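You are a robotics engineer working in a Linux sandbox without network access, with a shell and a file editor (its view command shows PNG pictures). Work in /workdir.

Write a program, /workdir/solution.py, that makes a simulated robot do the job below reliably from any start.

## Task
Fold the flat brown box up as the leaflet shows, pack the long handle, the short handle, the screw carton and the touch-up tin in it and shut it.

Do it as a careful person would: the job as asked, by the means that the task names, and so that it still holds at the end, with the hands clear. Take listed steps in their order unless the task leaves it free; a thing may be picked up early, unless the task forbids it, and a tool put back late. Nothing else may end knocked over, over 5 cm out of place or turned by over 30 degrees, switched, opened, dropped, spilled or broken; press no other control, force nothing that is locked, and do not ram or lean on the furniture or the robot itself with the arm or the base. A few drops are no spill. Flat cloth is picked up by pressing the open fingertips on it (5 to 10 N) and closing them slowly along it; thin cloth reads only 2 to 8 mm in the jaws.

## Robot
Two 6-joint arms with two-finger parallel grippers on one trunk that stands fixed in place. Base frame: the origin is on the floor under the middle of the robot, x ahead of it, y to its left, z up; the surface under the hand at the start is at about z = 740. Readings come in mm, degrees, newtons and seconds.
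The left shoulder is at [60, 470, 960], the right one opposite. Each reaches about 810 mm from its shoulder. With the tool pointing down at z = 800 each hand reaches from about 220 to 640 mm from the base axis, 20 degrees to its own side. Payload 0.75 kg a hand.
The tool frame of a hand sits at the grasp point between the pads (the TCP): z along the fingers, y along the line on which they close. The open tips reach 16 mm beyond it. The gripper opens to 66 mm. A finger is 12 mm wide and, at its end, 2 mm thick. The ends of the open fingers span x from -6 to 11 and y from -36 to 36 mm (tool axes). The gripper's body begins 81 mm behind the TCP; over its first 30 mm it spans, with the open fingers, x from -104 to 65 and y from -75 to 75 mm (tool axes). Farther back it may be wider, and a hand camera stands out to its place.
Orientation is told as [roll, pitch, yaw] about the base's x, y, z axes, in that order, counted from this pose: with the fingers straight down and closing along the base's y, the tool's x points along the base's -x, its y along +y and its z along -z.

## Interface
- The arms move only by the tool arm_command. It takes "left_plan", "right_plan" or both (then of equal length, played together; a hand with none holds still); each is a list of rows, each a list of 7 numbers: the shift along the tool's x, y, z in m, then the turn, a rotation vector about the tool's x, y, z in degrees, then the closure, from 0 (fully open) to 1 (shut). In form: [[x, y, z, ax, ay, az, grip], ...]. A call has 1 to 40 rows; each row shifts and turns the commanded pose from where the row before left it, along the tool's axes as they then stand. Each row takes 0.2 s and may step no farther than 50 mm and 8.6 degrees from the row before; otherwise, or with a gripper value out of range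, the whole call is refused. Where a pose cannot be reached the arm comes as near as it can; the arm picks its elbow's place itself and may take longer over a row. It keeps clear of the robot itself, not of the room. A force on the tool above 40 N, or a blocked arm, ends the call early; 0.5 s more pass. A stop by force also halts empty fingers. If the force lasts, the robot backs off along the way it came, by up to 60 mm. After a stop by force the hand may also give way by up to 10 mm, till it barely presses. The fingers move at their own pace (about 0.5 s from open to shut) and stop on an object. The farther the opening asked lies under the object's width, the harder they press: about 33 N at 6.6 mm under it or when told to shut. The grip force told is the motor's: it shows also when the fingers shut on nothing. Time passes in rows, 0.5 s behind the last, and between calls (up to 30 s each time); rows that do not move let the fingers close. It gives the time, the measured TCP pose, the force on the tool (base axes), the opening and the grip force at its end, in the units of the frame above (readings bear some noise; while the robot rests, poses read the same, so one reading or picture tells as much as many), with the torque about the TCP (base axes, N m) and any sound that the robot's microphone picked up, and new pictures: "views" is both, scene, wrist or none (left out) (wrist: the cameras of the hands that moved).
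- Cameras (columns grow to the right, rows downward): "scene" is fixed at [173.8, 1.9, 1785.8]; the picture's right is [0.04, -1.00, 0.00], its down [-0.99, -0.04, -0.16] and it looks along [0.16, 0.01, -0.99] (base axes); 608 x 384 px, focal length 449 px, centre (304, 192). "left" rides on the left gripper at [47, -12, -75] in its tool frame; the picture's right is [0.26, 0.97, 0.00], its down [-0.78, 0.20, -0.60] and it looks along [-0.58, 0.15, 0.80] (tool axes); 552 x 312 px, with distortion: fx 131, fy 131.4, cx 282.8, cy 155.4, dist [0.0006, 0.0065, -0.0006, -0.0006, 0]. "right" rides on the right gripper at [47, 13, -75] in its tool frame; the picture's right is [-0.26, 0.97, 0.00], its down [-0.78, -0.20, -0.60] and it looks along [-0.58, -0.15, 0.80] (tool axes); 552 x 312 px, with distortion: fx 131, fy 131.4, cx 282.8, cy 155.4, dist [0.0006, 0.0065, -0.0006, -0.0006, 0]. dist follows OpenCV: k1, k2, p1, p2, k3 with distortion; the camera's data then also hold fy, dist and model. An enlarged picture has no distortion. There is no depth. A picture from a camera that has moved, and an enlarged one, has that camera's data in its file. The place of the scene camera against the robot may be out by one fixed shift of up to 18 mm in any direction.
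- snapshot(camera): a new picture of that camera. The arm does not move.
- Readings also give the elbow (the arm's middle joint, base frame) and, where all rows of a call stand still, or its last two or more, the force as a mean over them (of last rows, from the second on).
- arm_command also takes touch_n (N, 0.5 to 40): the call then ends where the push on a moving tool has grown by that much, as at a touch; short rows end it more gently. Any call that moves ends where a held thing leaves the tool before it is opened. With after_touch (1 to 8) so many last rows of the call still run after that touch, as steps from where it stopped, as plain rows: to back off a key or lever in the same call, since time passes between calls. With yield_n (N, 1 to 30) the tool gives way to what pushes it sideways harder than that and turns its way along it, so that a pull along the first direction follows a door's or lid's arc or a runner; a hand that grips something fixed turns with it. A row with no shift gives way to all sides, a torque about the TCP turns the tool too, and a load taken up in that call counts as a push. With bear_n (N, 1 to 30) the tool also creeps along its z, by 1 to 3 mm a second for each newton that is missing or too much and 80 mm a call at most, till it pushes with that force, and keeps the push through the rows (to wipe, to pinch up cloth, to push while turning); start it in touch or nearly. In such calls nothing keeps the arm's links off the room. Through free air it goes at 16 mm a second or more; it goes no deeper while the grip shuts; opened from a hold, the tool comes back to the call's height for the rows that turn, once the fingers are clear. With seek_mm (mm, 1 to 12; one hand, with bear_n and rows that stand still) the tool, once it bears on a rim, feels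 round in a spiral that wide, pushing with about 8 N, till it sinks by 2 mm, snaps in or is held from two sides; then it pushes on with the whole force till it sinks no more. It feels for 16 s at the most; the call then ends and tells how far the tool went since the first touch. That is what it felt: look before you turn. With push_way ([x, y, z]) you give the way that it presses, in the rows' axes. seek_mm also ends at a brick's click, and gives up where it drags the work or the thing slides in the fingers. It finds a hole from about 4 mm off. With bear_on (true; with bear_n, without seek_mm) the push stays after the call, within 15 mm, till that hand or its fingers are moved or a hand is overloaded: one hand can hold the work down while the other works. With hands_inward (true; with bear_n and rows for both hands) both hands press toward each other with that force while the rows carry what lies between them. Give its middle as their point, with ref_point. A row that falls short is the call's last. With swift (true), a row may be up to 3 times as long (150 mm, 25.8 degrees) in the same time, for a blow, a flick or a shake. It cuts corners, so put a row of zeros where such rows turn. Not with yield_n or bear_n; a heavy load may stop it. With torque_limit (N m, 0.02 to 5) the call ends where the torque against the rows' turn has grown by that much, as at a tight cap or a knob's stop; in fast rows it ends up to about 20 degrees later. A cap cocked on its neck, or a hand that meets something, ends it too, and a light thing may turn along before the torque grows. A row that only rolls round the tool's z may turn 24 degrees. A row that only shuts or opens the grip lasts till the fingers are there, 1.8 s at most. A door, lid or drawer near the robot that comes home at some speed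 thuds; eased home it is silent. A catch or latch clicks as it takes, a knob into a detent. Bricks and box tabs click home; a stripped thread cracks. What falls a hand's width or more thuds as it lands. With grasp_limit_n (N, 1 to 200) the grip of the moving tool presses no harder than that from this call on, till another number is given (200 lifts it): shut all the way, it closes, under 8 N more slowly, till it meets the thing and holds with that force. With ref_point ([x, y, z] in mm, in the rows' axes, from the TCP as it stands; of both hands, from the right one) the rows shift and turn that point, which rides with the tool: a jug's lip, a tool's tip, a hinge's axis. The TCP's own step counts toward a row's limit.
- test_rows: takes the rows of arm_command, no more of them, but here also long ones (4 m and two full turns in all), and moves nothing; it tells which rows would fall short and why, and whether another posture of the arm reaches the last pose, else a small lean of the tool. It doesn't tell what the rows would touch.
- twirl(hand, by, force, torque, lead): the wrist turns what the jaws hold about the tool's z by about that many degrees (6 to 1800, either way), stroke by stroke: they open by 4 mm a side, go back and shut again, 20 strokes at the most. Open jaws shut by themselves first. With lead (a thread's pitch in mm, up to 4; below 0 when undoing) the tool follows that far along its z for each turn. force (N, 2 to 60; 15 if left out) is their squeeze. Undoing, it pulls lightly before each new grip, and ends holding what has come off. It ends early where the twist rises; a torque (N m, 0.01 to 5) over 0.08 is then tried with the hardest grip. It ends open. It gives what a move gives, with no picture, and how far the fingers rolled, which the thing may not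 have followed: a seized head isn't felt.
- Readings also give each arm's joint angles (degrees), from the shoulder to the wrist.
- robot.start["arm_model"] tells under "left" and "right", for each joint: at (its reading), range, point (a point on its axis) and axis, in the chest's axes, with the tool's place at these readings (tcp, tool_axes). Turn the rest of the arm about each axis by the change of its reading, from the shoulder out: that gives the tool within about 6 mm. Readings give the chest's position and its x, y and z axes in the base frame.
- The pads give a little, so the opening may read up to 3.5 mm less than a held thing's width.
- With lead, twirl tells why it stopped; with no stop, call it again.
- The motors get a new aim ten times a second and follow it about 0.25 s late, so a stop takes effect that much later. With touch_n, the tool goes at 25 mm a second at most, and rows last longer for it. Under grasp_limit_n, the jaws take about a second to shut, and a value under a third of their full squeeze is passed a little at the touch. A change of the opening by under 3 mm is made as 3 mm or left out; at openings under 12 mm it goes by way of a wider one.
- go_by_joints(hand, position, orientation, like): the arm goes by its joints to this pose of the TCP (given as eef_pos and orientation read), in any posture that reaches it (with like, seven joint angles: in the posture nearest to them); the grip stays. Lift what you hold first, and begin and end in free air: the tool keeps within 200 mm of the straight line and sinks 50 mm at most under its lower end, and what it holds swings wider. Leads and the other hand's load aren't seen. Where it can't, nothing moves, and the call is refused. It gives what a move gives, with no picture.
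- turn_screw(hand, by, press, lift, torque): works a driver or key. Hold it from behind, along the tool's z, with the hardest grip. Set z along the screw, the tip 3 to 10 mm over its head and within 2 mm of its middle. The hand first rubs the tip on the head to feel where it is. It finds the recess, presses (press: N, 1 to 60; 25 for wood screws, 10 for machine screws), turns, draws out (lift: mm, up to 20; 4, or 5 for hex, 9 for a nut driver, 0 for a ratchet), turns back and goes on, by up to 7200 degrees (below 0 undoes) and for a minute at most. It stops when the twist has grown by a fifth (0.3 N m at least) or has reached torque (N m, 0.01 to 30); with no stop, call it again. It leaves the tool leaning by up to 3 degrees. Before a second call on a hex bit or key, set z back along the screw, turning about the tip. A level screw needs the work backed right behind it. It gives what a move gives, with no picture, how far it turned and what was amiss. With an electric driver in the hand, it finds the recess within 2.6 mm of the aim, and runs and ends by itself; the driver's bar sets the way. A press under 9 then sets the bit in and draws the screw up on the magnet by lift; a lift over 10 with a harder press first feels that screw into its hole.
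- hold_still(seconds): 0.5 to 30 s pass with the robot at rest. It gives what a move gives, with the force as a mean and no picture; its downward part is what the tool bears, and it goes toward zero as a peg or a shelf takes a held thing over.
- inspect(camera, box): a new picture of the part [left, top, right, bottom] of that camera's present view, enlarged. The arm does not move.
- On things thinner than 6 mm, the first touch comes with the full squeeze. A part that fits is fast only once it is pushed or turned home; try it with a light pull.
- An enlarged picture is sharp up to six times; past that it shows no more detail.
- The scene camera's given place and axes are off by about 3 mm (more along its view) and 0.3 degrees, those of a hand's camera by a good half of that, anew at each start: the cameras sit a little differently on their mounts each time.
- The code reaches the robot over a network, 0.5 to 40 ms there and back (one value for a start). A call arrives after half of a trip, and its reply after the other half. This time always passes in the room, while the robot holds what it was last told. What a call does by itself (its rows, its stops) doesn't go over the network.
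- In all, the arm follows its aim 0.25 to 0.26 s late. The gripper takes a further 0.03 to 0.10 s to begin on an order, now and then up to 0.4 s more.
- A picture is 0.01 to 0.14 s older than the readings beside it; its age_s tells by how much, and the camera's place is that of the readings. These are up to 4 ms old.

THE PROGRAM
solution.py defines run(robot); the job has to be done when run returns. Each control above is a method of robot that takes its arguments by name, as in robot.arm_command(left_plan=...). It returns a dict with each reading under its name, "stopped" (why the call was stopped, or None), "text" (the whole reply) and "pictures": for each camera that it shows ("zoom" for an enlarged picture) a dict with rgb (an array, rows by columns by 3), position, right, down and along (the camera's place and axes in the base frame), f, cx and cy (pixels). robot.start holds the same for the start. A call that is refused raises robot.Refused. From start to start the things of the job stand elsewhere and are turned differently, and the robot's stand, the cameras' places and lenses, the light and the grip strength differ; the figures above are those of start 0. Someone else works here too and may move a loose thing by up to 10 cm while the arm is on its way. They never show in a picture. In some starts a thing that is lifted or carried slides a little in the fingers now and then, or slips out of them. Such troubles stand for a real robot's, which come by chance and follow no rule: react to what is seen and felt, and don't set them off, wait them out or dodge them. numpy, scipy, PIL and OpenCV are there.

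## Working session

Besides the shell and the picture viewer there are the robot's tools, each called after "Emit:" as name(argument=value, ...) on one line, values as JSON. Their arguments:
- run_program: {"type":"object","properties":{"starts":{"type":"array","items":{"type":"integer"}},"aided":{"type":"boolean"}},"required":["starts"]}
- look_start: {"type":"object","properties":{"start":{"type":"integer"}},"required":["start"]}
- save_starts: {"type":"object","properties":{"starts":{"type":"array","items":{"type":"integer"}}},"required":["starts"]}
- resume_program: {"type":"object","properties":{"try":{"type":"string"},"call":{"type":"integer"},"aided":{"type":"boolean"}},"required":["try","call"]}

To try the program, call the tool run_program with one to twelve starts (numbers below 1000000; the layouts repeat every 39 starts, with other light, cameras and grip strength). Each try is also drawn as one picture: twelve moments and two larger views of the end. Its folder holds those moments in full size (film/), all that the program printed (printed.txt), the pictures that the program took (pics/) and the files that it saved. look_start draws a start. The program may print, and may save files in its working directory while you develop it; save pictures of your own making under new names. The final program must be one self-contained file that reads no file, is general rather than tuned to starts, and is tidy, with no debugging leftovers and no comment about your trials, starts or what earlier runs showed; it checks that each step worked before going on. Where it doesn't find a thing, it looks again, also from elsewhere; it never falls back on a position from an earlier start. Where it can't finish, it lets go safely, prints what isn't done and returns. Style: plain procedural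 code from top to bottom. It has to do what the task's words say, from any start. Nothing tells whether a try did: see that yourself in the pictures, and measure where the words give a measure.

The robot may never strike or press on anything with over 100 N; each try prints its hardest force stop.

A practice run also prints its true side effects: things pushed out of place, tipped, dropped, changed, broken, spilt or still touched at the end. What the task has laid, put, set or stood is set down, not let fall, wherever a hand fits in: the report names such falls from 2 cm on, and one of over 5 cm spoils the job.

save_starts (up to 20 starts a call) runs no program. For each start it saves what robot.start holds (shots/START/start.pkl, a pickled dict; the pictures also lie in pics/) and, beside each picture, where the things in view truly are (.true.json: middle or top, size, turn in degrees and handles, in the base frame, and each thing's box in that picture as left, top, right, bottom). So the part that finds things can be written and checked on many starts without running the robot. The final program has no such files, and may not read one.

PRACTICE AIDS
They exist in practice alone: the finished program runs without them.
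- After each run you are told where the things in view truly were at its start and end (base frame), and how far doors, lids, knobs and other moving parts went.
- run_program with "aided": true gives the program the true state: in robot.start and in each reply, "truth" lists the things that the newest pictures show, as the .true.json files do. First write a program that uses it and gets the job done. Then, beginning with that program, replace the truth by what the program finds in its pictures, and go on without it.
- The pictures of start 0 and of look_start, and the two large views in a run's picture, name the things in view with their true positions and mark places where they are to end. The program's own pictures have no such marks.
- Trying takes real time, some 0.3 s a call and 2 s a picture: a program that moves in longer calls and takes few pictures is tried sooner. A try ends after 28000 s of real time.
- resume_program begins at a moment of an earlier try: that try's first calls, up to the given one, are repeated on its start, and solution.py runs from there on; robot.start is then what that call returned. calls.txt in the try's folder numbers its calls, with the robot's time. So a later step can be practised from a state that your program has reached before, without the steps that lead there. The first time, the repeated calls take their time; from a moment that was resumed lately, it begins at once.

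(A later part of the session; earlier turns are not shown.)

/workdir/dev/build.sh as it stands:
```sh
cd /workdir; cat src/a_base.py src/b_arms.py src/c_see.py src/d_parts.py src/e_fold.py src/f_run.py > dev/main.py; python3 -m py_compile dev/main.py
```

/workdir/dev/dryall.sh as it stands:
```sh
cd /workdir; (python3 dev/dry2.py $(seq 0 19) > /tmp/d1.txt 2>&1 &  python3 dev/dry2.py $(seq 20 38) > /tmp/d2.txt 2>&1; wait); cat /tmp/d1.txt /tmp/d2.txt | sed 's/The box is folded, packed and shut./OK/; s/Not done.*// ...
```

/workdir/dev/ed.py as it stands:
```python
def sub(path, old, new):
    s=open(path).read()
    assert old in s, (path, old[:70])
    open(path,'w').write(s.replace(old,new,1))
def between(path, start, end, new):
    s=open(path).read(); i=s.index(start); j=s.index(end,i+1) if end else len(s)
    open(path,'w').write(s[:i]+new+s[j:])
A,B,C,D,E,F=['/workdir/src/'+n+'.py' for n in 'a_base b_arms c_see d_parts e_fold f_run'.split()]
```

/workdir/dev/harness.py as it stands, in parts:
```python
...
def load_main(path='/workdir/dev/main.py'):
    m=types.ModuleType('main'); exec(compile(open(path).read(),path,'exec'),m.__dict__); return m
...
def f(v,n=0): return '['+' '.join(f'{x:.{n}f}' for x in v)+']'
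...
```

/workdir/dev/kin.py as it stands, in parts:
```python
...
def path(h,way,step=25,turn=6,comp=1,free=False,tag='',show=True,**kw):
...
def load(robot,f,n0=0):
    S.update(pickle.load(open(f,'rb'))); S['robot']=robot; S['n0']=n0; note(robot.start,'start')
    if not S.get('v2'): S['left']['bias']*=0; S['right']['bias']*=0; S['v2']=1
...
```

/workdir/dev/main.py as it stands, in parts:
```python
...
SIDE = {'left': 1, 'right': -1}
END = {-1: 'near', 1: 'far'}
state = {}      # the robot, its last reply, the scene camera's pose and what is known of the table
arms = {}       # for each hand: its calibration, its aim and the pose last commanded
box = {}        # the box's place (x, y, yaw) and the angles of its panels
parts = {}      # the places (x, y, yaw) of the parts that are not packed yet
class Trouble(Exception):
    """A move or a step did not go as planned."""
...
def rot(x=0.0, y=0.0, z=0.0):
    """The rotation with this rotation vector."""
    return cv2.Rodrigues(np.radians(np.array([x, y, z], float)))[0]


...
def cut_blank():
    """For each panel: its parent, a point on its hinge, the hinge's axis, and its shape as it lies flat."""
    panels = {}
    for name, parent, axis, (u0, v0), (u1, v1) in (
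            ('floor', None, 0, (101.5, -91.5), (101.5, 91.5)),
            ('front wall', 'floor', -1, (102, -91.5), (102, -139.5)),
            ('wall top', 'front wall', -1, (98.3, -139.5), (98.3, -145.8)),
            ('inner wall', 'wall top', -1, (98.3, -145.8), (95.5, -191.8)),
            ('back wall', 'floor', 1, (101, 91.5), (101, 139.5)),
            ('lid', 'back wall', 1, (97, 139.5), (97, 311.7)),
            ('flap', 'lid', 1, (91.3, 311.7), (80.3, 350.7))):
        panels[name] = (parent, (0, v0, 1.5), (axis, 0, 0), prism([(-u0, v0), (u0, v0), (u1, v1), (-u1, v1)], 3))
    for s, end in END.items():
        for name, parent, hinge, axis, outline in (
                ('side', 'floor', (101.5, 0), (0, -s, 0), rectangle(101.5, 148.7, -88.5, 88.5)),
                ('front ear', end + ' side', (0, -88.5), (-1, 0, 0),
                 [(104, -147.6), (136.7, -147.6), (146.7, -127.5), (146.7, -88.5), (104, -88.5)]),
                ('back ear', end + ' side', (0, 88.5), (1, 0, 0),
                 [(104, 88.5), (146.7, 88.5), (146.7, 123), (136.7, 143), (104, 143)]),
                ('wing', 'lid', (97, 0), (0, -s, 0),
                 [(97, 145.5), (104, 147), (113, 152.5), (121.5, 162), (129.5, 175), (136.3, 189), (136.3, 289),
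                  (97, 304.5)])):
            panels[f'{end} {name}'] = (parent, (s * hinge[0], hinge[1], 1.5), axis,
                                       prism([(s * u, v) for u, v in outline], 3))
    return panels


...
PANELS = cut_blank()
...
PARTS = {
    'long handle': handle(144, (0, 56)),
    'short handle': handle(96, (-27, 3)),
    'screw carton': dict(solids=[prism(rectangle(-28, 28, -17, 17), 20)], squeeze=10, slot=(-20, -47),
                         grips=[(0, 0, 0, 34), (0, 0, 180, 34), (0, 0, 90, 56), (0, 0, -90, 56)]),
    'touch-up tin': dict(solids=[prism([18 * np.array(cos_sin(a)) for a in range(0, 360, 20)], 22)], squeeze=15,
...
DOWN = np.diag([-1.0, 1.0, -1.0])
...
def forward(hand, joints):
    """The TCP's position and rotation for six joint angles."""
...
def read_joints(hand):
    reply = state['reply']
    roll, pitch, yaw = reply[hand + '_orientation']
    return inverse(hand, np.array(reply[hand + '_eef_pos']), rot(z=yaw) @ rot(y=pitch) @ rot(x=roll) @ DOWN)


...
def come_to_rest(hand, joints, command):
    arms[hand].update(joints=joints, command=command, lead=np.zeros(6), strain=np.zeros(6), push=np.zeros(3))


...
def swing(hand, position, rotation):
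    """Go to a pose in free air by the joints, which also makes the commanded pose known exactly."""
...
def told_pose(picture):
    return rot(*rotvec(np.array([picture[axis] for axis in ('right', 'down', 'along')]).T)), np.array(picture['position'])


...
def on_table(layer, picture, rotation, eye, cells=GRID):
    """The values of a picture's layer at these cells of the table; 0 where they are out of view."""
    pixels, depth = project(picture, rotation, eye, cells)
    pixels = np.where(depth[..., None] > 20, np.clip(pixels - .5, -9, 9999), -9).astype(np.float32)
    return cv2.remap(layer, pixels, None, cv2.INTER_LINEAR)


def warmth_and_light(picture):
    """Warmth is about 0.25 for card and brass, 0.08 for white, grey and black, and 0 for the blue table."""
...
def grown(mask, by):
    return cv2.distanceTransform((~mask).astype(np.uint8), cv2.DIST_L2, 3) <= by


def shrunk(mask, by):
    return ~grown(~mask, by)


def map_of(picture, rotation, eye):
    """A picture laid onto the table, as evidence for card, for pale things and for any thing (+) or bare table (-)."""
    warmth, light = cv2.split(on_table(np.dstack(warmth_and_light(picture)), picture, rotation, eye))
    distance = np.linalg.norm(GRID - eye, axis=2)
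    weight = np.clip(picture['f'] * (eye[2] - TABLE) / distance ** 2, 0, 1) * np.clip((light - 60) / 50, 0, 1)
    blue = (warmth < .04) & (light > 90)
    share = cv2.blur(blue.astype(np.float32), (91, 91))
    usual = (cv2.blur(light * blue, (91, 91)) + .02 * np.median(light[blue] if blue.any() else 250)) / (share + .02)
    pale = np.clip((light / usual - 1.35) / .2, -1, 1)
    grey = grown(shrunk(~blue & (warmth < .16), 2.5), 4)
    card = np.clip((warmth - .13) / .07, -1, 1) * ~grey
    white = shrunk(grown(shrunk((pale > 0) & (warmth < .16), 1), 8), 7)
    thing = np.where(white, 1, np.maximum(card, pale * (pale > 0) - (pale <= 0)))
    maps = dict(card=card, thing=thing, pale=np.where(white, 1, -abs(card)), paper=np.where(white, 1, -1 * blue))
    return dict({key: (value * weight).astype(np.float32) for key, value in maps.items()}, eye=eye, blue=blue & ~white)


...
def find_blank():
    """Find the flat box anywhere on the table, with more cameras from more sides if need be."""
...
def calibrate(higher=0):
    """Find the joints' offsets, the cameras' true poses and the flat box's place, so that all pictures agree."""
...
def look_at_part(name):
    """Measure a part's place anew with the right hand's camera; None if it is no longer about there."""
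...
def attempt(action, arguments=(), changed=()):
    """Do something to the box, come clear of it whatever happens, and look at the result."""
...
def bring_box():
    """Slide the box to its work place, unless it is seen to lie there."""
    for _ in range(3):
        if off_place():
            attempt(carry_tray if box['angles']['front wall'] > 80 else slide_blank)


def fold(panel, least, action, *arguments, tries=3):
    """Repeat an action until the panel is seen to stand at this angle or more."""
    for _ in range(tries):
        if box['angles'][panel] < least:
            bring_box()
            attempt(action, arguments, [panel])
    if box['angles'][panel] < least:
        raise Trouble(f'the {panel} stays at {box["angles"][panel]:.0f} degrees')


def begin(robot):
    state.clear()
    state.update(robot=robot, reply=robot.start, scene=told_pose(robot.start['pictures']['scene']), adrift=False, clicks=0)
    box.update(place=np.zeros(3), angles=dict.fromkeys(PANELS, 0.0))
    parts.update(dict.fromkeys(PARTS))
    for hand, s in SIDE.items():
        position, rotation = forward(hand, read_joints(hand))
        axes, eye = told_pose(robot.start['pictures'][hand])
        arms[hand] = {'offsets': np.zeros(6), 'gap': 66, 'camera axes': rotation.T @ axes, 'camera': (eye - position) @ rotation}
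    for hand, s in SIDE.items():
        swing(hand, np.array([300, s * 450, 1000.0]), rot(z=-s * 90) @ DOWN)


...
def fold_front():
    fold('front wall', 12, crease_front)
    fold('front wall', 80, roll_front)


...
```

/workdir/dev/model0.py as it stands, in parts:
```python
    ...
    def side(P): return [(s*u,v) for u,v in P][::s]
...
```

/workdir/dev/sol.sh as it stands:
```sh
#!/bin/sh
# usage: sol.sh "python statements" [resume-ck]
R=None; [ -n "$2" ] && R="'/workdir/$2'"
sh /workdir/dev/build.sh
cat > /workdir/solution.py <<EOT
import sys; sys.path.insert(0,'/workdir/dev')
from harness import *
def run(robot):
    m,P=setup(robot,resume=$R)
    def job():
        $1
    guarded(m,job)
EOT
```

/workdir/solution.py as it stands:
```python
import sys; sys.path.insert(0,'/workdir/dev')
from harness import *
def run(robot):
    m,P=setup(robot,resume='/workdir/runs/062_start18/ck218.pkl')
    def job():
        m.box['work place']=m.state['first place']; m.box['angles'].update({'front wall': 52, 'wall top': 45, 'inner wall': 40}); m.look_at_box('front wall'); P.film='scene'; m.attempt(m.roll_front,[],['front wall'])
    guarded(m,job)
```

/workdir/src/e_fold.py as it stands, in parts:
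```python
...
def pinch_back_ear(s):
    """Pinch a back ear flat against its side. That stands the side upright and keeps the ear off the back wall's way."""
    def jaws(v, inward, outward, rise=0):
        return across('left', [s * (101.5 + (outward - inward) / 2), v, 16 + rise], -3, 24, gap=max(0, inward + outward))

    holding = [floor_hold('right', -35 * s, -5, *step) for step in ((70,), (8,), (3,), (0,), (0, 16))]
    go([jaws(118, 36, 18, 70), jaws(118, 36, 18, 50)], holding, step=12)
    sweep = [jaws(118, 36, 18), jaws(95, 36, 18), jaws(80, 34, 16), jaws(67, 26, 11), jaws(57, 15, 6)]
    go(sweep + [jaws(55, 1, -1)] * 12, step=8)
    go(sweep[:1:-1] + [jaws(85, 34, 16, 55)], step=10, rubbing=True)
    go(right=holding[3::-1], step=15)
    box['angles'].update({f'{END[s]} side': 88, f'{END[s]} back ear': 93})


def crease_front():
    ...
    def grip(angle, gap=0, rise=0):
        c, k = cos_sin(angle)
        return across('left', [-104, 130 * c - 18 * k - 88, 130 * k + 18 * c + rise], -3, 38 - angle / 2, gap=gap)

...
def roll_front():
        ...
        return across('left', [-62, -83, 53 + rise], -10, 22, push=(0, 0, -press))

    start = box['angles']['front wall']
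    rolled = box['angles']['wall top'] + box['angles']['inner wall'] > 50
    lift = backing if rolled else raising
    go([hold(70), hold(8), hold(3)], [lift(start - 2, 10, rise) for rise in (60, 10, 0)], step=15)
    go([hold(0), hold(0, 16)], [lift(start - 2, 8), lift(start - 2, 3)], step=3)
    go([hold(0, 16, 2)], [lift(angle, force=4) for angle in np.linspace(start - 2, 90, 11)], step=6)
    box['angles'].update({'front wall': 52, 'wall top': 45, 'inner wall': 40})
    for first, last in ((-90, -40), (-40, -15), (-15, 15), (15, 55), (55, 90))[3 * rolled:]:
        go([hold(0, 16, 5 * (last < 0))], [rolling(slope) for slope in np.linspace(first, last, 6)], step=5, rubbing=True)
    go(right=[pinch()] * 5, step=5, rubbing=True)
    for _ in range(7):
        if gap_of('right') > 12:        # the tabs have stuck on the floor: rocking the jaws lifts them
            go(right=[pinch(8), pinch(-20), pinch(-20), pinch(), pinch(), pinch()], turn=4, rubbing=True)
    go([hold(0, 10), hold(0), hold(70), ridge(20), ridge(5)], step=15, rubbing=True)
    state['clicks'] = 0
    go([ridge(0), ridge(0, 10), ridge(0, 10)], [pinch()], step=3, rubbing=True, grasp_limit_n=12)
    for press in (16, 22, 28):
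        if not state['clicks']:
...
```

```bash
cd /workdir
PYTHONPATH=dev python3 - <<'EOF'
from ed import *
sub(E,'''    box['angles'].update({'front wall': 52, 'wall top': 45, 'inner wall': 40})
    for first, last in ((-90, -40), (-40, -15), (-15, 15), (15, 55), (55, 90))[3 * rolled:]:
''','''    for first, last in ((-90, -40), (-40, -15), (-15, 15), (15, 55), (55, 90))[3 * rolled:]:
        box['angles'].update({'front wall': 52, 'wall top': 27 + .3 * first, 'inner wall': 27 + .3 * first})
''')
sub(E,"[-104, 130 * c - 18 * k - 88, 130 * k + 18 * c + rise], -3, 38 - angle / 2, gap=gap)","[-104, 120 * c - 21 * k - 88, 120 * k + 21 * c + rise], -3, 35 - angle / 2, gap=gap)")
sub(E,'"""Pinch a back ear flat against its side. That stands the side upright and keeps the ear off the back wall\'s way."""','"""Pinch a back ear flat against its side, so that it stays out of the back wall\'s way."""')
between(F,'def fold(panel','def begin(','''def fold(panel, least, action, *arguments, tries=3, carrying=()):
    """Repeat an action until the panel is seen to stand at this angle or more; carrying names others that it bends."""
    for _ in range(tries):
        if box['angles'][panel] < least:
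            bring_box()
            attempt(action, arguments, [panel, *carrying])
    if box['angles'][panel] < least:
        raise Trouble(f'the {panel} stays at {box["angles"][panel]:.0f} degrees')


''')
sub(F,'''    for s, end in END.items():
        attempt(pinch_back_ear, [s], [f'{end} side'])
''','')
sub(F,"    fold('front wall', 80, roll_front)\n","""    fold('front wall', 80, roll_front, carrying=('wall top', 'inner wall'))
    for s in END:
        attempt(pinch_back_ear, [s])
""")
EOF
sh dev/build.sh; cat > /tmp/t2.py <<'EOF'
import sys,glob,time,cv2; sys.path.insert(0,'/workdir/dev')
from harness import *
m=load_main(); tiles=[]
for run in sorted(glob.glob('/workdir/runs/06[12]_start*')):
    try: D=pickle.load(open(run+'/data.pkl','rb'))
    except Exception as e: continue
    for d in D:
        if d['kind']=='look_at_part' and d['args'][0]=='screw carton':
            t=d['T']['screw carton']; s=d['shots'][0]; v=m.map_of(*s); c=(np.array(t['centre'][:2])-m.CORNER).astype(int); w=np.s_[c[1]-60:c[1]+60,c[0]-60:c[0]+60]
            wl=m.on_table(np.dstack(m.warmth_and_light(s[0])),*s)[w]
            g=lambda a:np.dstack([np.clip(a,0,255).astype(np.uint8)]*3)
            tiles.append(np.vstack([m.on_table(s[0]['rgb'],*s)[w],g(wl[...,0]*300+128),g(v['thing'][w]*127+128)]))
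            print(run[-8:],d['n'],f(d['parts']['screw carton']),t['centre'],t['yaw'],f(np.percentile(wl[...,0],[.5,2,10,50]),2))
cv2.imwrite('/tmp/v.png',cv2.resize(np.hstack(tiles)[...,::-1],None,fx=1.7,fy=1.7))
EOF
python3 /tmp/t2.py
```

```text
1_start0 296 [470 -231 -106] [468.0, -229.0, 750.0] 77.0 [-0.33 -0.28 -0.01 0.02]
_start13 73 [420 -132 -176] [418.0, -130.0, 750.0] 3.0 [-0.29 -0.24 -0.01 0.01]
_start13 340 [349 -230 -4] [352.0, -226.0, 750.0] -1.0 [-0.33 -0.29 -0.01 0.00]
_start26 48 [226 -137 -154] [224.0, -145.0, 750.0] -151.0 [-0.31 -0.28 0.00 0.04]
_start26 341 [385 -287 0] [380.0, -285.0, 750.0] 0.0 [-0.32 -0.28 -0.01 0.00]
2_start5 51 [578 5 -26] [573.0, -2.0, 750.0] -25.0 [-0.33 -0.27 -0.05 -0.00]
```

View /tmp/v.png

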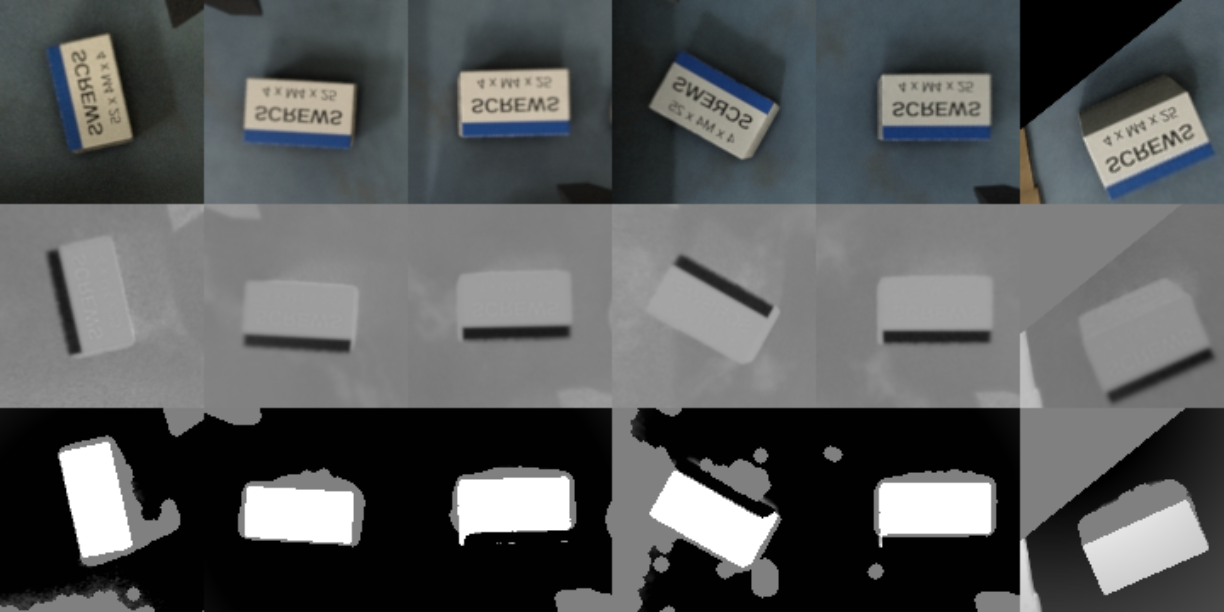

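```bash
cd /workdir && PYTHONPATH=dev python3 - <<'EOF'
from ed import *
sub(C,"    blue = (warmth < .04) & (light > 90)\n","    stripe = (warmth < -.13) & (light > 60)     # the deep blue band on the screw carton\n    blue = (warmth < .04) & (light > 90) & ~stripe\n")
sub(C,"white = shrunk(grown(shrunk((pale > 0) & (warmth < .16), 1), 8), 7)","white = shrunk(grown(shrunk((pale > 0) & (warmth < .16) | stripe, 1), 8), 7)")
EOF
sh dev/build.sh; cat > dev/partre.py <<'EOF'
"replay look_at_part fits: python3 dev/partre.py 'runs/06[12]*'"
import sys,glob,time,cv2; sys.path.insert(0,'/workdir/dev')
from harness import *
m=load_main(); E={}
for run in sorted(glob.glob(sys.argv[1])):
    try: D=pickle.load(open(run+'/data.pkl','rb'))
    except Exception as e: continue
    prev=None
    for d in D:
        if d['kind']=='look_at_part' and prev and prev['parts'].get(d['args'][0]) is not None and d['args'][0] in d['T']:
            n=d['args'][0]; t=d['T'][n]; m.box.update(d['before']); m.parts.clear(); m.parts.update(copy.deepcopy(d['parts'])); m.parts[n]=np.array([*t['centre'][:2],t['yaw']])+[4,-4,3]
            m.view=lambda *a:m.map_of(*d['shots'][0]); m.look_at_part(n); p=m.parts[n]; per=360 if 'handle' in n else 180
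            E.setdefault(n,[]).append('None' if p is None else f([*(p[:2]-t['centre'][:2]),0 if 'tin' in n else (p[2]-t['yaw']+per/2)%per-per/2]))
        prev=d
for n in E: print(n,*E[n])
EOF
python3 dev/partre.py 'runs/06[12]*'
```

```text
long handle [-5 -0 0] [-2 3 0] [-1 4 0] [-2 4 0] [5 2 0] [5 4 0] [4 4 0] [6 6 1]
short handle [-4 -2 0] [1 4 1] [-2 2 1] [6 4 0] [4 3 0] [6 5 1]
screw carton [-4 -0 1] [1 4 -1] [-3 2 -2] [6 4 1] [5 3 0] [6 10 0]
touch-up tin [-4 -2 0] [-2 -2 0] [-2 3 0] [6 -0 0] [3 2 0] [8 8 0]
```

```bash
cd /workdir && PYTHONPATH=dev python3 - <<'EOF'
from ed import *
between(F,'def begin(','    if not (calibrate(40)','''def begin(robot):
    state.clear()
    state.update(robot=robot, reply=robot.start, scene=told_pose(robot.start['pictures']['scene']), adrift=False, clicks=0)
    box.update(place=np.zeros(3), angles=dict.fromkeys(PANELS, 0.0))
    parts.update(dict.fromkeys(PARTS))
    for hand in SIDE:
        position, rotation = forward(hand, read_joints(hand))
        axes, eye = told_pose(robot.start['pictures'][hand])
        arms[hand] = {'offsets': np.zeros(6), 'gap': 66, 'camera axes': rotation.T @ axes, 'camera': (eye - position) @ rotation}
        come_to_rest(hand, read_joints(hand), (position, rotation))


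def get_ready():
    for hand, s in SIDE.items():
        swing(hand, np.array([300, s * 450, 1000.0]), rot(z=-s * 90) @ DOWN)
    find_blank()
''')
EOF
sh dev/build.sh; time sh dev/dryall.sh; sh dev/sol.sh "m.run(P)"
```

```text
39
real	3m41.272s
user	7m9.670s
sys	0m0.851s
```

Emit:
run_program(starts=[5,10,18,30,37,8], aided=true)

```text
start 5: the program ran to its end; ended at 956 s after 382 calls; force stops 0; side effects: none; picture: runs/067_start5/film.png
truly, at the start (base frame, mm): flat brown box middle [387.0, 150.0, 741.0], turned -11.0 degrees; long handle middle [363.0, -80.0, 748.0], turned 174.0 degrees; flat brown box inside top [388.0, 152.0, 743.0], turned -11.0 degrees; short handle middle [400.0, -178.0, 748.0], turned -88.0 degrees; screw carton middle [573.0, -2.0, 750.0], turned -25.0 degrees; touch-up tin middle [546.0, -143.0, 751.0], turned 180.0 degrees; flat brown box back wall middle [409.0, 264.0, 741.0], turned to -0.0 degrees (shut 90.0, open 0.0); flat brown box right back ear middle [532.0, 241.0, 741.0], turned to 0.0 degrees (shut 90.0, open 0.0); flat brown box left back ear middle [285.0, 287.0, 741.0], turned to 0.0 degrees (shut 90.0, open 0.0); flat brown box lid middle [429.0, 373.0, 741.0], turned to 0.0 degrees (shut 90.0, open 0.0); flat brown box right side middle [511.0, 127.0, 741.0], turned to 0.0 degrees (shut 90.0, open 0.0); flat brown box left side middle [264.0, 174.0, 741.0], turned to 0.0 degrees (shut 90.0, open 0.0); flat brown box right lid wing middle [543.0, 355.0, 741.0], turned to 0.0 degrees (shut 90.0, open 0.0); flat brown box left lid wing middle [316.0, 397.0, 741.0], turned to 0.0 degrees (shut 90.0, open 0.0); flat brown box front wall middle [366.0, 37.0, 741.0], turned to -0.0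 degrees (shut 90.0, open 0.0); flat brown box inner wall middle [356.0, -17.0, 741.0], turned to 0.0 degrees (shut 90.0, open 0.0)
truly, at the end (base frame, mm): flat brown box middle [399.0, -60.0, 741.0], turned -1.0 degrees; flat brown box inside top [400.0, -58.0, 743.0], turned -1.0 degrees; flat brown box wall top middle [397.0, -149.0, 790.0], turned to 87.9 degrees (shut 90.0, open 0.0); flat brown box front wall middle [397.0, -152.0, 766.0], turned to 89.4 degrees (shut 90.0, open 0.0); flat brown box inner wall middle [397.0, -145.0, 766.0], turned to 91.3 degrees (shut 90.0, open 0.0); flat brown box lid flap middle [397.0, -141.0, 763.0], turned to 87.2 degrees (shut 90.0, open 0.0); flat brown box lid middle [400.0, -54.0, 786.0], turned to 92.9 degrees (shut 90.0, open 0.0); flat brown box right lid wing middle [494.0, -59.0, 768.0], turned to 98.2 degrees (shut 90.0, open 0.0); flat brown box right side middle [501.0, -63.0, 766.0], turned to 89.6 degrees (shut 90.0, open 0.0); flat brown box left lid wing middle [304.0, -55.0, 767.0], turned to 93.6 degrees (shut 90.0, open 0.0); flat brown box left side middle [298.0, -57.0, 766.0], turned to 89.6 degrees (shut 90.0, open 0.0); flat brown box back wall middle [402.0, 32.0, 766.0], turned to 89.3 degrees (shut 90.0, open 0.0); flat brown box left back ear middle [327.0, 29.0, 766.0], turned to 92.7 degrees (shut 90.0, open 0.0); flat brown box right back ear middle [476.0, 25.0, 766.0], turned to 92.9 degrees (shut 90.0, open 0.0); packed carton middle [815.0, -302.0, 890.0], turned -95.0 degrees
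truly, parts that move: flat brown box back wall turns from 90 (shut) to 0 (open) degrees: -0 at the start, -16 to 90.7 on the way, 89.3 at the end; flat brown box right back ear turns from 90 (shut) to 0 (open) degrees: 0 at the start, -72.2 to 172 on the way, 92.9 at the end; flat brown box left back ear turns from 90 (shut) to 0 (open) degrees: 0 at the start, -28 to 172 on the way, 92.7 at the end; flat brown box lid turns from 90 (shut) to 0 (open) degrees: 0 at the start, -1.9 to 92.9 on the way, 92.9 at the end; flat brown box right side turns from 90 (shut) to 0 (open) degrees: 0 at the start, -0.6 to 159.2 on the way, 89.6 at the end; flat brown box left side turns from 90 (shut) to 0 (open) degrees: 0 at the start, 0 to 148.6 on the way, 89.6 at the end; flat brown box right lid wing turns from 90 (shut) to 0 (open) degrees: 0 at the start, 0 to 172 on the way, 98.2 at the end; flat brown box left lid wing turns from 90 (shut) to 0 (open) degrees: 0 at the start, 0 to 172 on the way, 93.6 at the end

start 10: the program ran to its end; ended at 590 s after 283 calls; force stops 0; side effects: none; picture: runs/067_start10/film.png
truly, at the start (base frame, mm): flat brown box middle [279.0, 131.0, 741.0], turned -20.0 degrees; long handle middle [227.0, -133.0, 748.0], turned 15.0 degrees; flat brown box inside top [279.0, 132.0, 743.0], turned -20.0 degrees; short handle middle [375.0, -159.0, 748.0], turned 99.0 degrees; screw carton middle [520.0, -169.0, 750.0], turned -21.0 degrees; touch-up tin middle [371.0, -315.0, 751.0], turned 135.0 degrees; packed carton middle [715.0, -352.0, 890.0], turned -95.0 degrees; flat brown box front wall middle [239.0, 22.0, 741.0], turned to -0.0 degrees (shut 90.0, open 0.0); flat brown box wall top middle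 [229.0, -3.0, 741.0], turned to -0.0 degrees (shut 90.0, open 0.0); flat brown box right front ear middle [356.0, -23.0, 741.0], turned to -0.0 degrees (shut 90.0, open 0.0); flat brown box inner wall middle [220.0, -29.0, 741.0], turned to 0.0 degrees (shut 90.0, open 0.0); packed carton middle [715.0, -360.0, 790.0], turned -86.0 degrees; flat brown box right side middle [397.0, 87.0, 741.0], turned to 0.0 degrees (shut 90.0, open 0.0); flat brown box left side middle [161.0, 174.0, 741.0], turned to 0.0 degrees (shut 90.0, open 0.0); flat brown box back wall middle [319.0, 239.0, 741.0], turned to -0.0 degrees (shut 90.0, open 0.0); flat brown box right back ear middle [436.0, 196.0, 741.0], turned to 0.0 degrees (shut 90.0, open 0.0)
truly, at the end (base frame, mm): flat brown box middle [371.0, 29.0, 741.0], turned 2.0 degrees; long handle middle [393.0, -254.0, 748.0], turned 180.0 degrees; flat brown box inside top [371.0, 31.0, 743.0], turned 2.0 degrees; short handle middle [276.0, -251.0, 748.0], turned -91.0 degrees; screw carton middle [397.0, -216.0, 750.0], turned -180.0 degrees; touch-up tin middle [371.0, -315.0, 751.0], turned 135.0 degrees; flat brown box left front ear middle [295.0, -64.0, 772.0], turned to 85.0 degrees (shut 90.0, open 0.0); flat brown box inner wall middle [376.0, -141.0, 742.0], turned to 0.1 degrees (shut 90.0, open 0.0); flat brown box right front ear middle [455.0, -60.0, 774.0], turned to 82.8 degrees (shut 90.0, open 0.0); flat brown box wall top middle [375.0, -114.0, 742.0], turned to 0.2 degrees (shut 90.0, open 0.0); flat brown box lid middle [364.0, 255.0, 742.0], turned to -0.8 degrees (shut 90.0, open 0.0); flat brown box front wall middle [374.0, -86.0, 742.0], turned to 0.0 degrees (shut 90.0, open 0.0); flat brown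 box lid flap middle [361.0, 361.0, 743.0], turned to 0.4 degrees (shut 90.0, open 0.0); flat brown box right lid wing middle [480.0, 262.0, 743.0], turned to 1.4 degrees (shut 90.0, open 0.0); flat brown box back wall middle [367.0, 145.0, 742.0], turned to 0.9 degrees (shut 90.0, open 0.0); flat brown box left lid wing middle [248.0, 255.0, 743.0], turned to 1.3 degrees (shut 90.0, open 0.0)
truly, parts that move: flat brown box front wall turns from 90 (shut) to 0 (open) degrees: -0 at the start, -0 to 0.8 on the way, 0 at the end; flat brown box wall top turns from 90 (shut) to 0 (open) degrees: -0 at the start, -0 to 0.2 on the way, 0.2 at the end; flat brown box right front ear turns from 90 (shut) to 0 (open) degrees: -0 at the start, -33 to 150.6 on the way, 82.8 at the end; flat brown box inner wall turns from 90 (shut) to 0 (open) degrees: 0 at the start, -0.1 to 0.1 on the way, 0.1 at the end; flat brown box right side turns from 90 (shut) to 0 (open) degrees: 0 at the start, -1 to 148.2 on the way, 70.5 at the end; flat brown box left side turns from 90 (shut) to 0 (open) degrees: 0 at the start, 0 to 148.8 on the way, 76.8 at the end; flat brown box back wall turns from 90 (shut) to 0 (open) degrees: -0 at the start, -0 to 18.9 on the way, 0.9 at the end; flat brown box right back ear turns from 90 (shut) to 0 (open) degrees: 0 at the start, -32.9 to 0.2 on the way, -13.4 at the end

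start 18: the program ran to its end; ended at 507 s after 271 calls; force stops 1, the hardest at 40 N; side effects: none; picture: runs/067_start18/film.png
truly, at the start (base frame, mm): flat brown box middle [304.0, 153.0, 741.0], turned -11.0 degrees; long handle middle [267.0, -125.0, 748.0], turned 8.0 degrees; flat brown box inside top [304.0, 155.0, 743.0], turned -11.0 degrees; short handle middle [291.0, -326.0, 748.0], turned 33.0 degrees; screw carton middle [489.0, -243.0, 750.0], turned 50.0 degrees; touch-up tin middle [490.0, -171.0, 751.0], turned -97.0 degrees; flat brown box front wall middle [283.0, 40.0, 741.0], turned to -0.0 degrees (shut 90.0, open 0.0); flat brown box wall top middle [277.0, 13.0, 741.0], turned to -0.0 degrees (shut 90.0, open 0.0); flat brown box inner wall middle [272.0, -14.0, 741.0], turned to 0.0 degrees (shut 90.0, open 0.0); flat brown box left front ear middle [159.0, 61.0, 741.0], turned to -0.0 degrees (shut 90.0, open 0.0); flat brown box right front ear middle [406.0, 14.0, 741.0], turned to -0.0 degrees (shut 90.0, open 0.0); flat brown box left side middle [181.0, 177.0, 741.0], turned to 0.0 degrees (shut 90.0, open 0.0); flat brown box right side middle [428.0, 130.0, 741.0], turned to 0.0 degrees (shut 90.0, open 0.0); flat brown box back wall middle [326.0, 267.0, 741.0], turned to -0.0 degrees (shut 90.0, open 0.0); flat brown box left back ear middle [202.0, 290.0, 741.0], turned to 0.0 degrees (shut 90.0, open 0.0); flat brown box right back ear middle [449.0, 243.0, 741.0], turned to 0.0 degrees (shut 90.0, open 0.0)
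truly, at the end (base frame, mm): flat brown box middle [386.0, 27.0, 742.0], turned 9.0 degrees; long handle middle [416.0, -283.0, 748.0], turned 134.0 degrees; flat brown box inside top [385.0, 29.0, 743.0], turned 9.0 degrees; short handle middle [291.0, -326.0, 748.0], turned 33.0 degrees; screw carton middle [489.0, -243.0, 750.0], turned 50.0 degrees; touch-up tin middle [311.0, -232.0, 751.0], turned -100.0 degrees; flat brown box left front ear middle [321.0, -74.0, 772.0], turned to 86.5 degrees (shut 90.0, open 0.0); flat brown box inner wall middle [412.0, -141.0, 742.0], turned to 0.0 degrees (shut 90.0, open 0.0); flat brown box wall top middle [408.0, -114.0, 742.0], turned to 0.1 degrees (shut 90.0, open 0.0); flat brown box lid middle [351.0, 251.0, 742.0], turned to -0.0 degrees (shut 90.0, open 0.0); flat brown box front wall middle [403.0, -87.0, 742.0], turned to -0.0 degrees (shut 90.0, open 0.0); flat brown box right front ear middle [481.0, -52.0, 774.0], turned to 81.5 degrees (shut 90.0, open 0.0); flat brown box right lid wing middle [465.0, 272.0, 742.0], turned to 1.4 degrees (shut 90.0, open 0.0); flat brown box right back ear middle [479.0, 158.0, 763.0], turned to -6.6 degrees (shut 90.0, open 0.0); flat brown box lid flap middle [334.0, 356.0, 742.0], turned to 0.3 degrees (shut 90.0, open 0.0); flat brown box back wall middle [368.0, 142.0, 742.0], turned to 0.0 degrees (shut 90.0, open 0.0)
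truly, parts that move: flat brown box front wall turns from 90 (shut) to 0 (open) degrees: -0 at the start, -0 to 1.2 on the way, -0 at the end; flat brown box wall top turns from 90 (shut) to 0 (open) degrees: -0 at the start, -0 to 0.2 on the way, 0.1 at the end; flat brown box inner wall turns from 90 (shut) to 0 (open) degrees: 0 at the start, 0 to 0.1 on the way, 0 at the end; flat brown box left front ear turns from 90 (shut) to 0 (open) degrees: -0 at the start, -28.9 to 158.9 on the way, 86.5 at the end; flat brown box right front ear turns from 90 (shut) to 0 (open) degrees: -0 at the start, -20.3 to 149.4 on the way, 81.5 at the end; flat brown box left side turns from 90 (shut) to 0 (open) degrees: 0 at the start, 0 to 149 on the way, 75.2 at the end; flat brown box right side turns from 90 (shut) to 0 (open) degrees: 0 at the start, -0.3 to 145.6 on the way, 71.1 at the end; flat brown box back wall turns from 90 (shut) to 0 (open) degrees: -0 at the start, -0 to 17.1 on the way, 0 at the end

start 30: the program ran to its end; ended at 355 s after 186 calls; force stops 0; side effects: none; picture: runs/067_start30/film.png
truly, at the start (base frame, mm): flat brown box middle [293.0, 48.0, 741.0], turned 15.0 degrees; long handle middle [273.0, -244.0, 748.0], turned -29.0 degrees; flat brown box inside top [292.0, 49.0, 743.0], turned 15.0 degrees; short handle middle [238.0, -406.0, 748.0], turned -68.0 degrees; screw carton middle [538.0, -191.0, 750.0], turned -106.0 degrees; touch-up tin middle [426.0, -278.0, 751.0], turned 77.0 degrees; flat brown box front wall middle [323.0, -64.0, 741.0], turned to -0.0 degrees (shut 90.0, open 0.0); flat brown box wall top middle [330.0, -91.0, 741.0], turned to -0.0 degrees (shut 90.0, open 0.0); flat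 brown box inner wall middle [337.0, -117.0, 741.0], turned to 0.0 degrees (shut 90.0, open 0.0); flat brown box left front ear middle [202.0, -98.0, 741.0], turned to -0.0 degrees (shut 90.0, open 0.0); flat brown box left side middle [171.0, 15.0, 741.0], turned to 0.0 degrees (shut 90.0, open 0.0); flat brown box right front ear middle [444.0, -33.0, 741.0], turned to -0.0 degrees (shut 90.0, open 0.0); flat brown box right side middle [414.0, 80.0, 741.0], turned to 0.0 degrees (shut 90.0, open 0.0); flat brown box back wall middle [263.0, 159.0, 741.0], turned to -0.0 degrees (shut 90.0, open 0.0); flat brown box right back ear middle [384.0, 191.0, 741.0], turned to 0.0 degrees (shut 90.0, open 0.0); flat brown box lid middle [234.0, 266.0, 741.0], turned to 0.0 degrees (shut 90.0, open 0.0)
truly, at the end (base frame, mm): flat brown box middle [375.0, 33.0, 742.0], turned -8.0 degrees; flat brown box inside top [375.0, 35.0, 743.0], turned -8.0 degrees; short handle middle [238.0, -406.0, 748.0], turned -68.0 degrees; screw carton middle [538.0, -191.0, 750.0], turned -106.0 degrees; flat brown box right front ear middle [466.0, -98.0, 765.0], turned to -7.5 degrees (shut 90.0, open 0.0); flat brown box inner wall middle [352.0, -136.0, 742.0], turned to 0.1 degrees (shut 90.0, open 0.0); flat brown box wall top middle [356.0, -109.0, 742.0], turned to 0.2 degrees (shut 90.0, open 0.0); flat brown box lid middle [405.0, 257.0, 742.0], turned to -0.0 degrees (shut 90.0, open 0.0); flat brown box front wall middle [359.0, -82.0, 741.0], turned to -0.0 degrees (shut 90.0, open 0.0); flat brown box left lid wing middle [291.0, 276.0, 742.0], turned to 1.4 degrees (shut 90.0, open 0.0); flat brown box left back ear middle [282.0, 161.0, 765.0], turned to -9.9 degrees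 (shut 90.0, open 0.0); flat brown box left front ear middle [251.0, -69.0, 765.0], turned to -9.8 degrees (shut 90.0, open 0.0); flat brown box lid flap middle [419.0, 362.0, 742.0], turned to 0.2 degrees (shut 90.0, open 0.0); flat brown box back wall middle [390.0, 148.0, 742.0], turned to 0.0 degrees (shut 90.0, open 0.0); flat brown box right lid wing middle [520.0, 245.0, 742.0], turned to 1.4 degrees (shut 90.0, open 0.0); flat brown box right back ear middle [497.0, 132.0, 765.0], turned to -7.6 degrees (shut 90.0, open 0.0)
truly, parts that move: flat brown box front wall turns from 90 (shut) to 0 (open) degrees: -0 at the start, -0 to 0.9 on the way, -0 at the end; flat brown box wall top turns from 90 (shut) to 0 (open) degrees: -0 at the start, -0 to 0.2 on the way, 0.2 at the end; flat brown box inner wall turns from 90 (shut) to 0 (open) degrees: 0 at the start, 0 to 0.1 on the way, 0.1 at the end; flat brown box left front ear turns from 90 (shut) to 0 (open) degrees: -0 at the start, -27 to 0.4 on the way, -9.8 at the end; flat brown box left side turns from 90 (shut) to 0 (open) degrees: 0 at the start, 0 to 148 on the way, 83.9 at the end; flat brown box right front ear turns from 90 (shut) to 0 (open) degrees: -0 at the start, -22.8 to 1 on the way, -7.5 at the end; flat brown box right side turns from 90 (shut) to 0 (open) degrees: 0 at the start, -0.2 to 146.5 on the way, 83.8 at the end; flat brown box back wall turns from 90 (shut) to 0 (open) degrees: -0 at the start, -0 to 16 on the way, 0 at the end

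start 37: the program ran to its end; ended at 1070 s after 475 calls; force stops 0; side effects: none; picture: runs/067_start37/film.png
truly, at the start (base frame, mm): flat brown box middle [263.0, 191.0, 741.0], turned -2.0 degrees; long handle middle [477.0, -99.0, 748.0], turned 52.0 degrees; flat brown box inside top [263.0, 193.0, 743.0], turned -2.0 degrees; short handle middle [260.0, -181.0, 748.0], turned -6.0 degrees; screw carton middle [340.0, -263.0, 750.0], turned 165.0 degrees; touch-up tin middle [266.0, -91.0, 751.0], turned 162.0 degrees; flat brown box right side middle [389.0, 186.0, 741.0], turned to 0.0 degrees (shut 90.0, open 0.0); flat brown box right front ear middle [384.0, 69.0, 741.0], turned to -0.0 degrees (shut 90.0, open 0.0); flat brown box right back ear middle [393.0, 301.0, 741.0], turned to 0.0 degrees (shut 90.0, open 0.0); flat brown box front wall middle [259.0, 75.0, 741.0], turned to -0.0 degrees (shut 90.0, open 0.0); flat brown box back wall middle [268.0, 307.0, 741.0], turned to -0.0 degrees (shut 90.0, open 0.0); leaflet middle [630.0, 236.0, 873.0], turned -79.0 degrees; flat brown box wall top middle [257.0, 48.0, 741.0], turned to -0.0 degrees (shut 90.0, open 0.0); flat brown box inner wall middle [256.0, 21.0, 741.0], turned to 0.0 degrees (shut 90.0, open 0.0); flat brown box right lid wing middle [388.0, 416.0, 741.0], turned to 0.0 degrees (shut 90.0, open 0.0); flat brown box lid middle [272.0, 417.0, 741.0], turned to 0.0 degrees (shut 90.0, open 0.0)
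truly, at the end (base frame, mm): flat brown box middle [392.0, -63.0, 741.0], turned -1.0 degrees; long handle middle [393.0, -6.0, 751.0], turned 179.0 degrees; flat brown box inside top [392.0, -62.0, 743.0], turned -1.0 degrees; flat brown box wall top middle [389.0, -152.0, 790.0], turned to 85.3 degrees (shut 90.0, open 0.0); flat brown box front wall middle [389.0, -155.0, 766.0], turned to 89.4 degrees (shut 90.0, open 0.0); flat brown box inner wall middle [390.0, -148.0, 766.0], turned to 93.8 degrees (shut 90.0, open 0.0); flat brown box lid flap middle [390.0, -144.0, 768.0], turned to 87.3 degrees (shut 90.0, open 0.0); flat brown box lid middle [392.0, -57.0, 788.0], turned to 92.5 degrees (shut 90.0, open 0.0); flat brown box right lid wing middle [486.0, -62.0, 770.0], turned to 98.1 degrees (shut 90.0, open 0.0); flat brown box right side middle [493.0, -66.0, 766.0], turned to 89.7 degrees (shut 90.0, open 0.0); flat brown box left lid wing middle [296.0, -57.0, 770.0], turned to 93.1 degrees (shut 90.0, open 0.0); flat brown box left side middle [290.0, -61.0, 766.0], turned to 89.6 degrees (shut 90.0, open 0.0); leaflet middle [657.0, 233.0, 873.0], turned -82.0 degrees; flat brown box back wall middle [394.0, 29.0, 766.0], turned to 88.2 degrees (shut 90.0, open 0.0); flat brown box left back ear middle [319.0, 24.0, 766.0], turned to 95.6 degrees (shut 90.0, open 0.0); flat brown box right back ear middle [469.0, 20.0, 766.0], turned to 95.9 degrees (shut 90.0, open 0.0)
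truly, parts that move: flat brown box right side turns from 90 (shut) to 0 (open) degrees: 0 at the start, 0 to 146.9 on the way, 89.7 at the end; flat brown box right front ear turns from 90 (shut) to 0 (open) degrees: -0 at the start, -27.9 to 149.7 on the way, 89.6 at the end; flat brown box right back ear turns from 90 (shut) to 0 (open) degrees: 0 at the start, -27.9 to 172 on the way, 95.9 at the end; flat brown box front wall turns from 90 (shut) to 0 (open) degrees: -0 at the start, -0 to 91.8 on the way, 89.4 at the end; flat brown box back wall turns from 90 (shut) to 0 (open) degrees: -0 at the start, -10.4 to 90.7 on the way, 88.2 at the end; flat brown box wall top turns from 90 (shut) to 0 (open) degrees: -0 at the start, -0 to 96.4 on the way, 85.3 at the end; flat brown box inner wall turns from 90 (shut) to 0 (open) degrees: 0 at the start, 0 to 109.5 on the way, 93.8 at the end; flat brown box right lid wing turns from 90 (shut) to 0 (open) degrees: 0 at the start, 0 to 172 on the way, 98.1 at the end

start 8: the program ran to its end; ended at 947 s after 388 calls; force stops 0; side effects: none; picture: runs/067_start8/film.png
truly, at the start (base frame, mm): flat brown box middle [405.0, 210.0, 741.0], turned 26.0 degrees; long handle middle [368.0, -108.0, 748.0], turned -139.0 degrees; flat brown box inside top [404.0, 212.0, 743.0], turned 26.0 degrees; short handle middle [391.0, -306.0, 748.0], turned -168.0 degrees; screw carton middle [545.0, -50.0, 750.0], turned 141.0 degrees; touch-up tin middle [659.0, -137.0, 751.0], turned -151.0 degrees; flat brown box front wall middle [455.0, 106.0, 741.0], turned to -0.0 degrees (shut 90.0, open 0.0); flat brown box left side middle [292.0, 155.0, 741.0], turned to 0.0 degrees (shut 90.0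, open 0.0); flat brown box wall top middle [467.0, 81.0, 741.0], turned to -0.0 degrees (shut 90.0, open 0.0); flat brown box left front ear middle [343.0, 50.0, 741.0], turned to -0.0 degrees (shut 90.0, open 0.0); flat brown box inner wall middle [479.0, 57.0, 741.0], turned to -0.0 degrees (shut 90.0, open 0.0); flat brown box back wall middle [354.0, 314.0, 741.0], turned to -0.0 degrees (shut 90.0, open 0.0); flat brown box right side middle [518.0, 265.0, 741.0], turned to 0.0 degrees (shut 90.0, open 0.0); flat brown box left back ear middle [242.0, 259.0, 741.0], turned to 0.0 degrees (shut 90.0, open 0.0); flat brown box right front ear middle [569.0, 159.0, 741.0], turned to -0.0 degrees (shut 90.0, open 0.0); flat brown box right back ear middle [467.0, 369.0, 741.0], turned to 0.0 degrees (shut 90.0, open 0.0)
truly, at the end (base frame, mm): flat brown box middle [409.0, -59.0, 741.0], turned 0.0 degrees; flat brown box inside top [409.0, -58.0, 743.0], turned 0.0 degrees; touch-up tin middle [468.0, -73.0, 754.0], turned -150.0 degrees; flat brown box wall top middle [410.0, -148.0, 790.0], turned to 84.3 degrees (shut 90.0, open 0.0); flat brown box front wall middle [410.0, -151.0, 766.0], turned to 89.4 degrees (shut 90.0, open 0.0); flat brown box lid flap middle [410.0, -140.0, 769.0], turned to 87.5 degrees (shut 90.0, open 0.0); flat brown box inner wall middle [410.0, -144.0, 767.0], turned to 94.8 degrees (shut 90.0, open 0.0); flat brown box lid middle [409.0, -53.0, 789.0], turned to 92.2 degrees (shut 90.0, open 0.0); flat brown box left lid wing middle [314.0, -57.0, 771.0], turned to 94.4 degrees (shut 90.0, open 0.0); flat brown box right lid wing middle [503.0, -55.0, 771.0], turned to 98.0 degrees (shut 90.0, open 0.0); flat brown box left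 side middle [307.0, -60.0, 766.0], turned to 89.6 degrees (shut 90.0, open 0.0); flat brown box right side middle [511.0, -59.0, 766.0], turned to 89.6 degrees (shut 90.0, open 0.0); flat brown box back wall middle [408.0, 33.0, 766.0], turned to 87.9 degrees (shut 90.0, open 0.0); flat brown box right back ear middle [483.0, 28.0, 766.0], turned to 93.8 degrees (shut 90.0, open 0.0); flat brown box left back ear middle [334.0, 26.0, 766.0], turned to 93.9 degrees (shut 90.0, open 0.0); leaflet middle [731.0, 267.0, 873.0], turned -76.0 degrees
truly, parts that move: flat brown box front wall turns from 90 (shut) to 0 (open) degrees: -0 at the start, -0 to 92.8 on the way, 89.4 at the end; flat brown box left side turns from 90 (shut) to 0 (open) degrees: 0 at the start, 0 to 148.2 on the way, 89.6 at the end; flat brown box wall top turns from 90 (shut) to 0 (open) degrees: -0 at the start, -0 to 86.8 on the way, 84.3 at the end; flat brown box left front ear turns from 90 (shut) to 0 (open) degrees: -0 at the start, -27.3 to 158.3 on the way, 89.6 at the end; flat brown box inner wall turns from 90 (shut) to 0 (open) degrees: -0 at the start, -0 to 110.2 on the way, 94.8 at the end; flat brown box back wall turns from 90 (shut) to 0 (open) degrees: -0 at the start, -13.3 to 90.7 on the way, 87.9 at the end; flat brown box right side turns from 90 (shut) to 0 (open) degrees: 0 at the start, -0.6 to 148.7 on the way, 89.6 at the end; flat brown box left back ear turns from 90 (shut) to 0 (open) degrees: 0 at the start, -27.6 to 172 on the way, 93.9 at the end
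```

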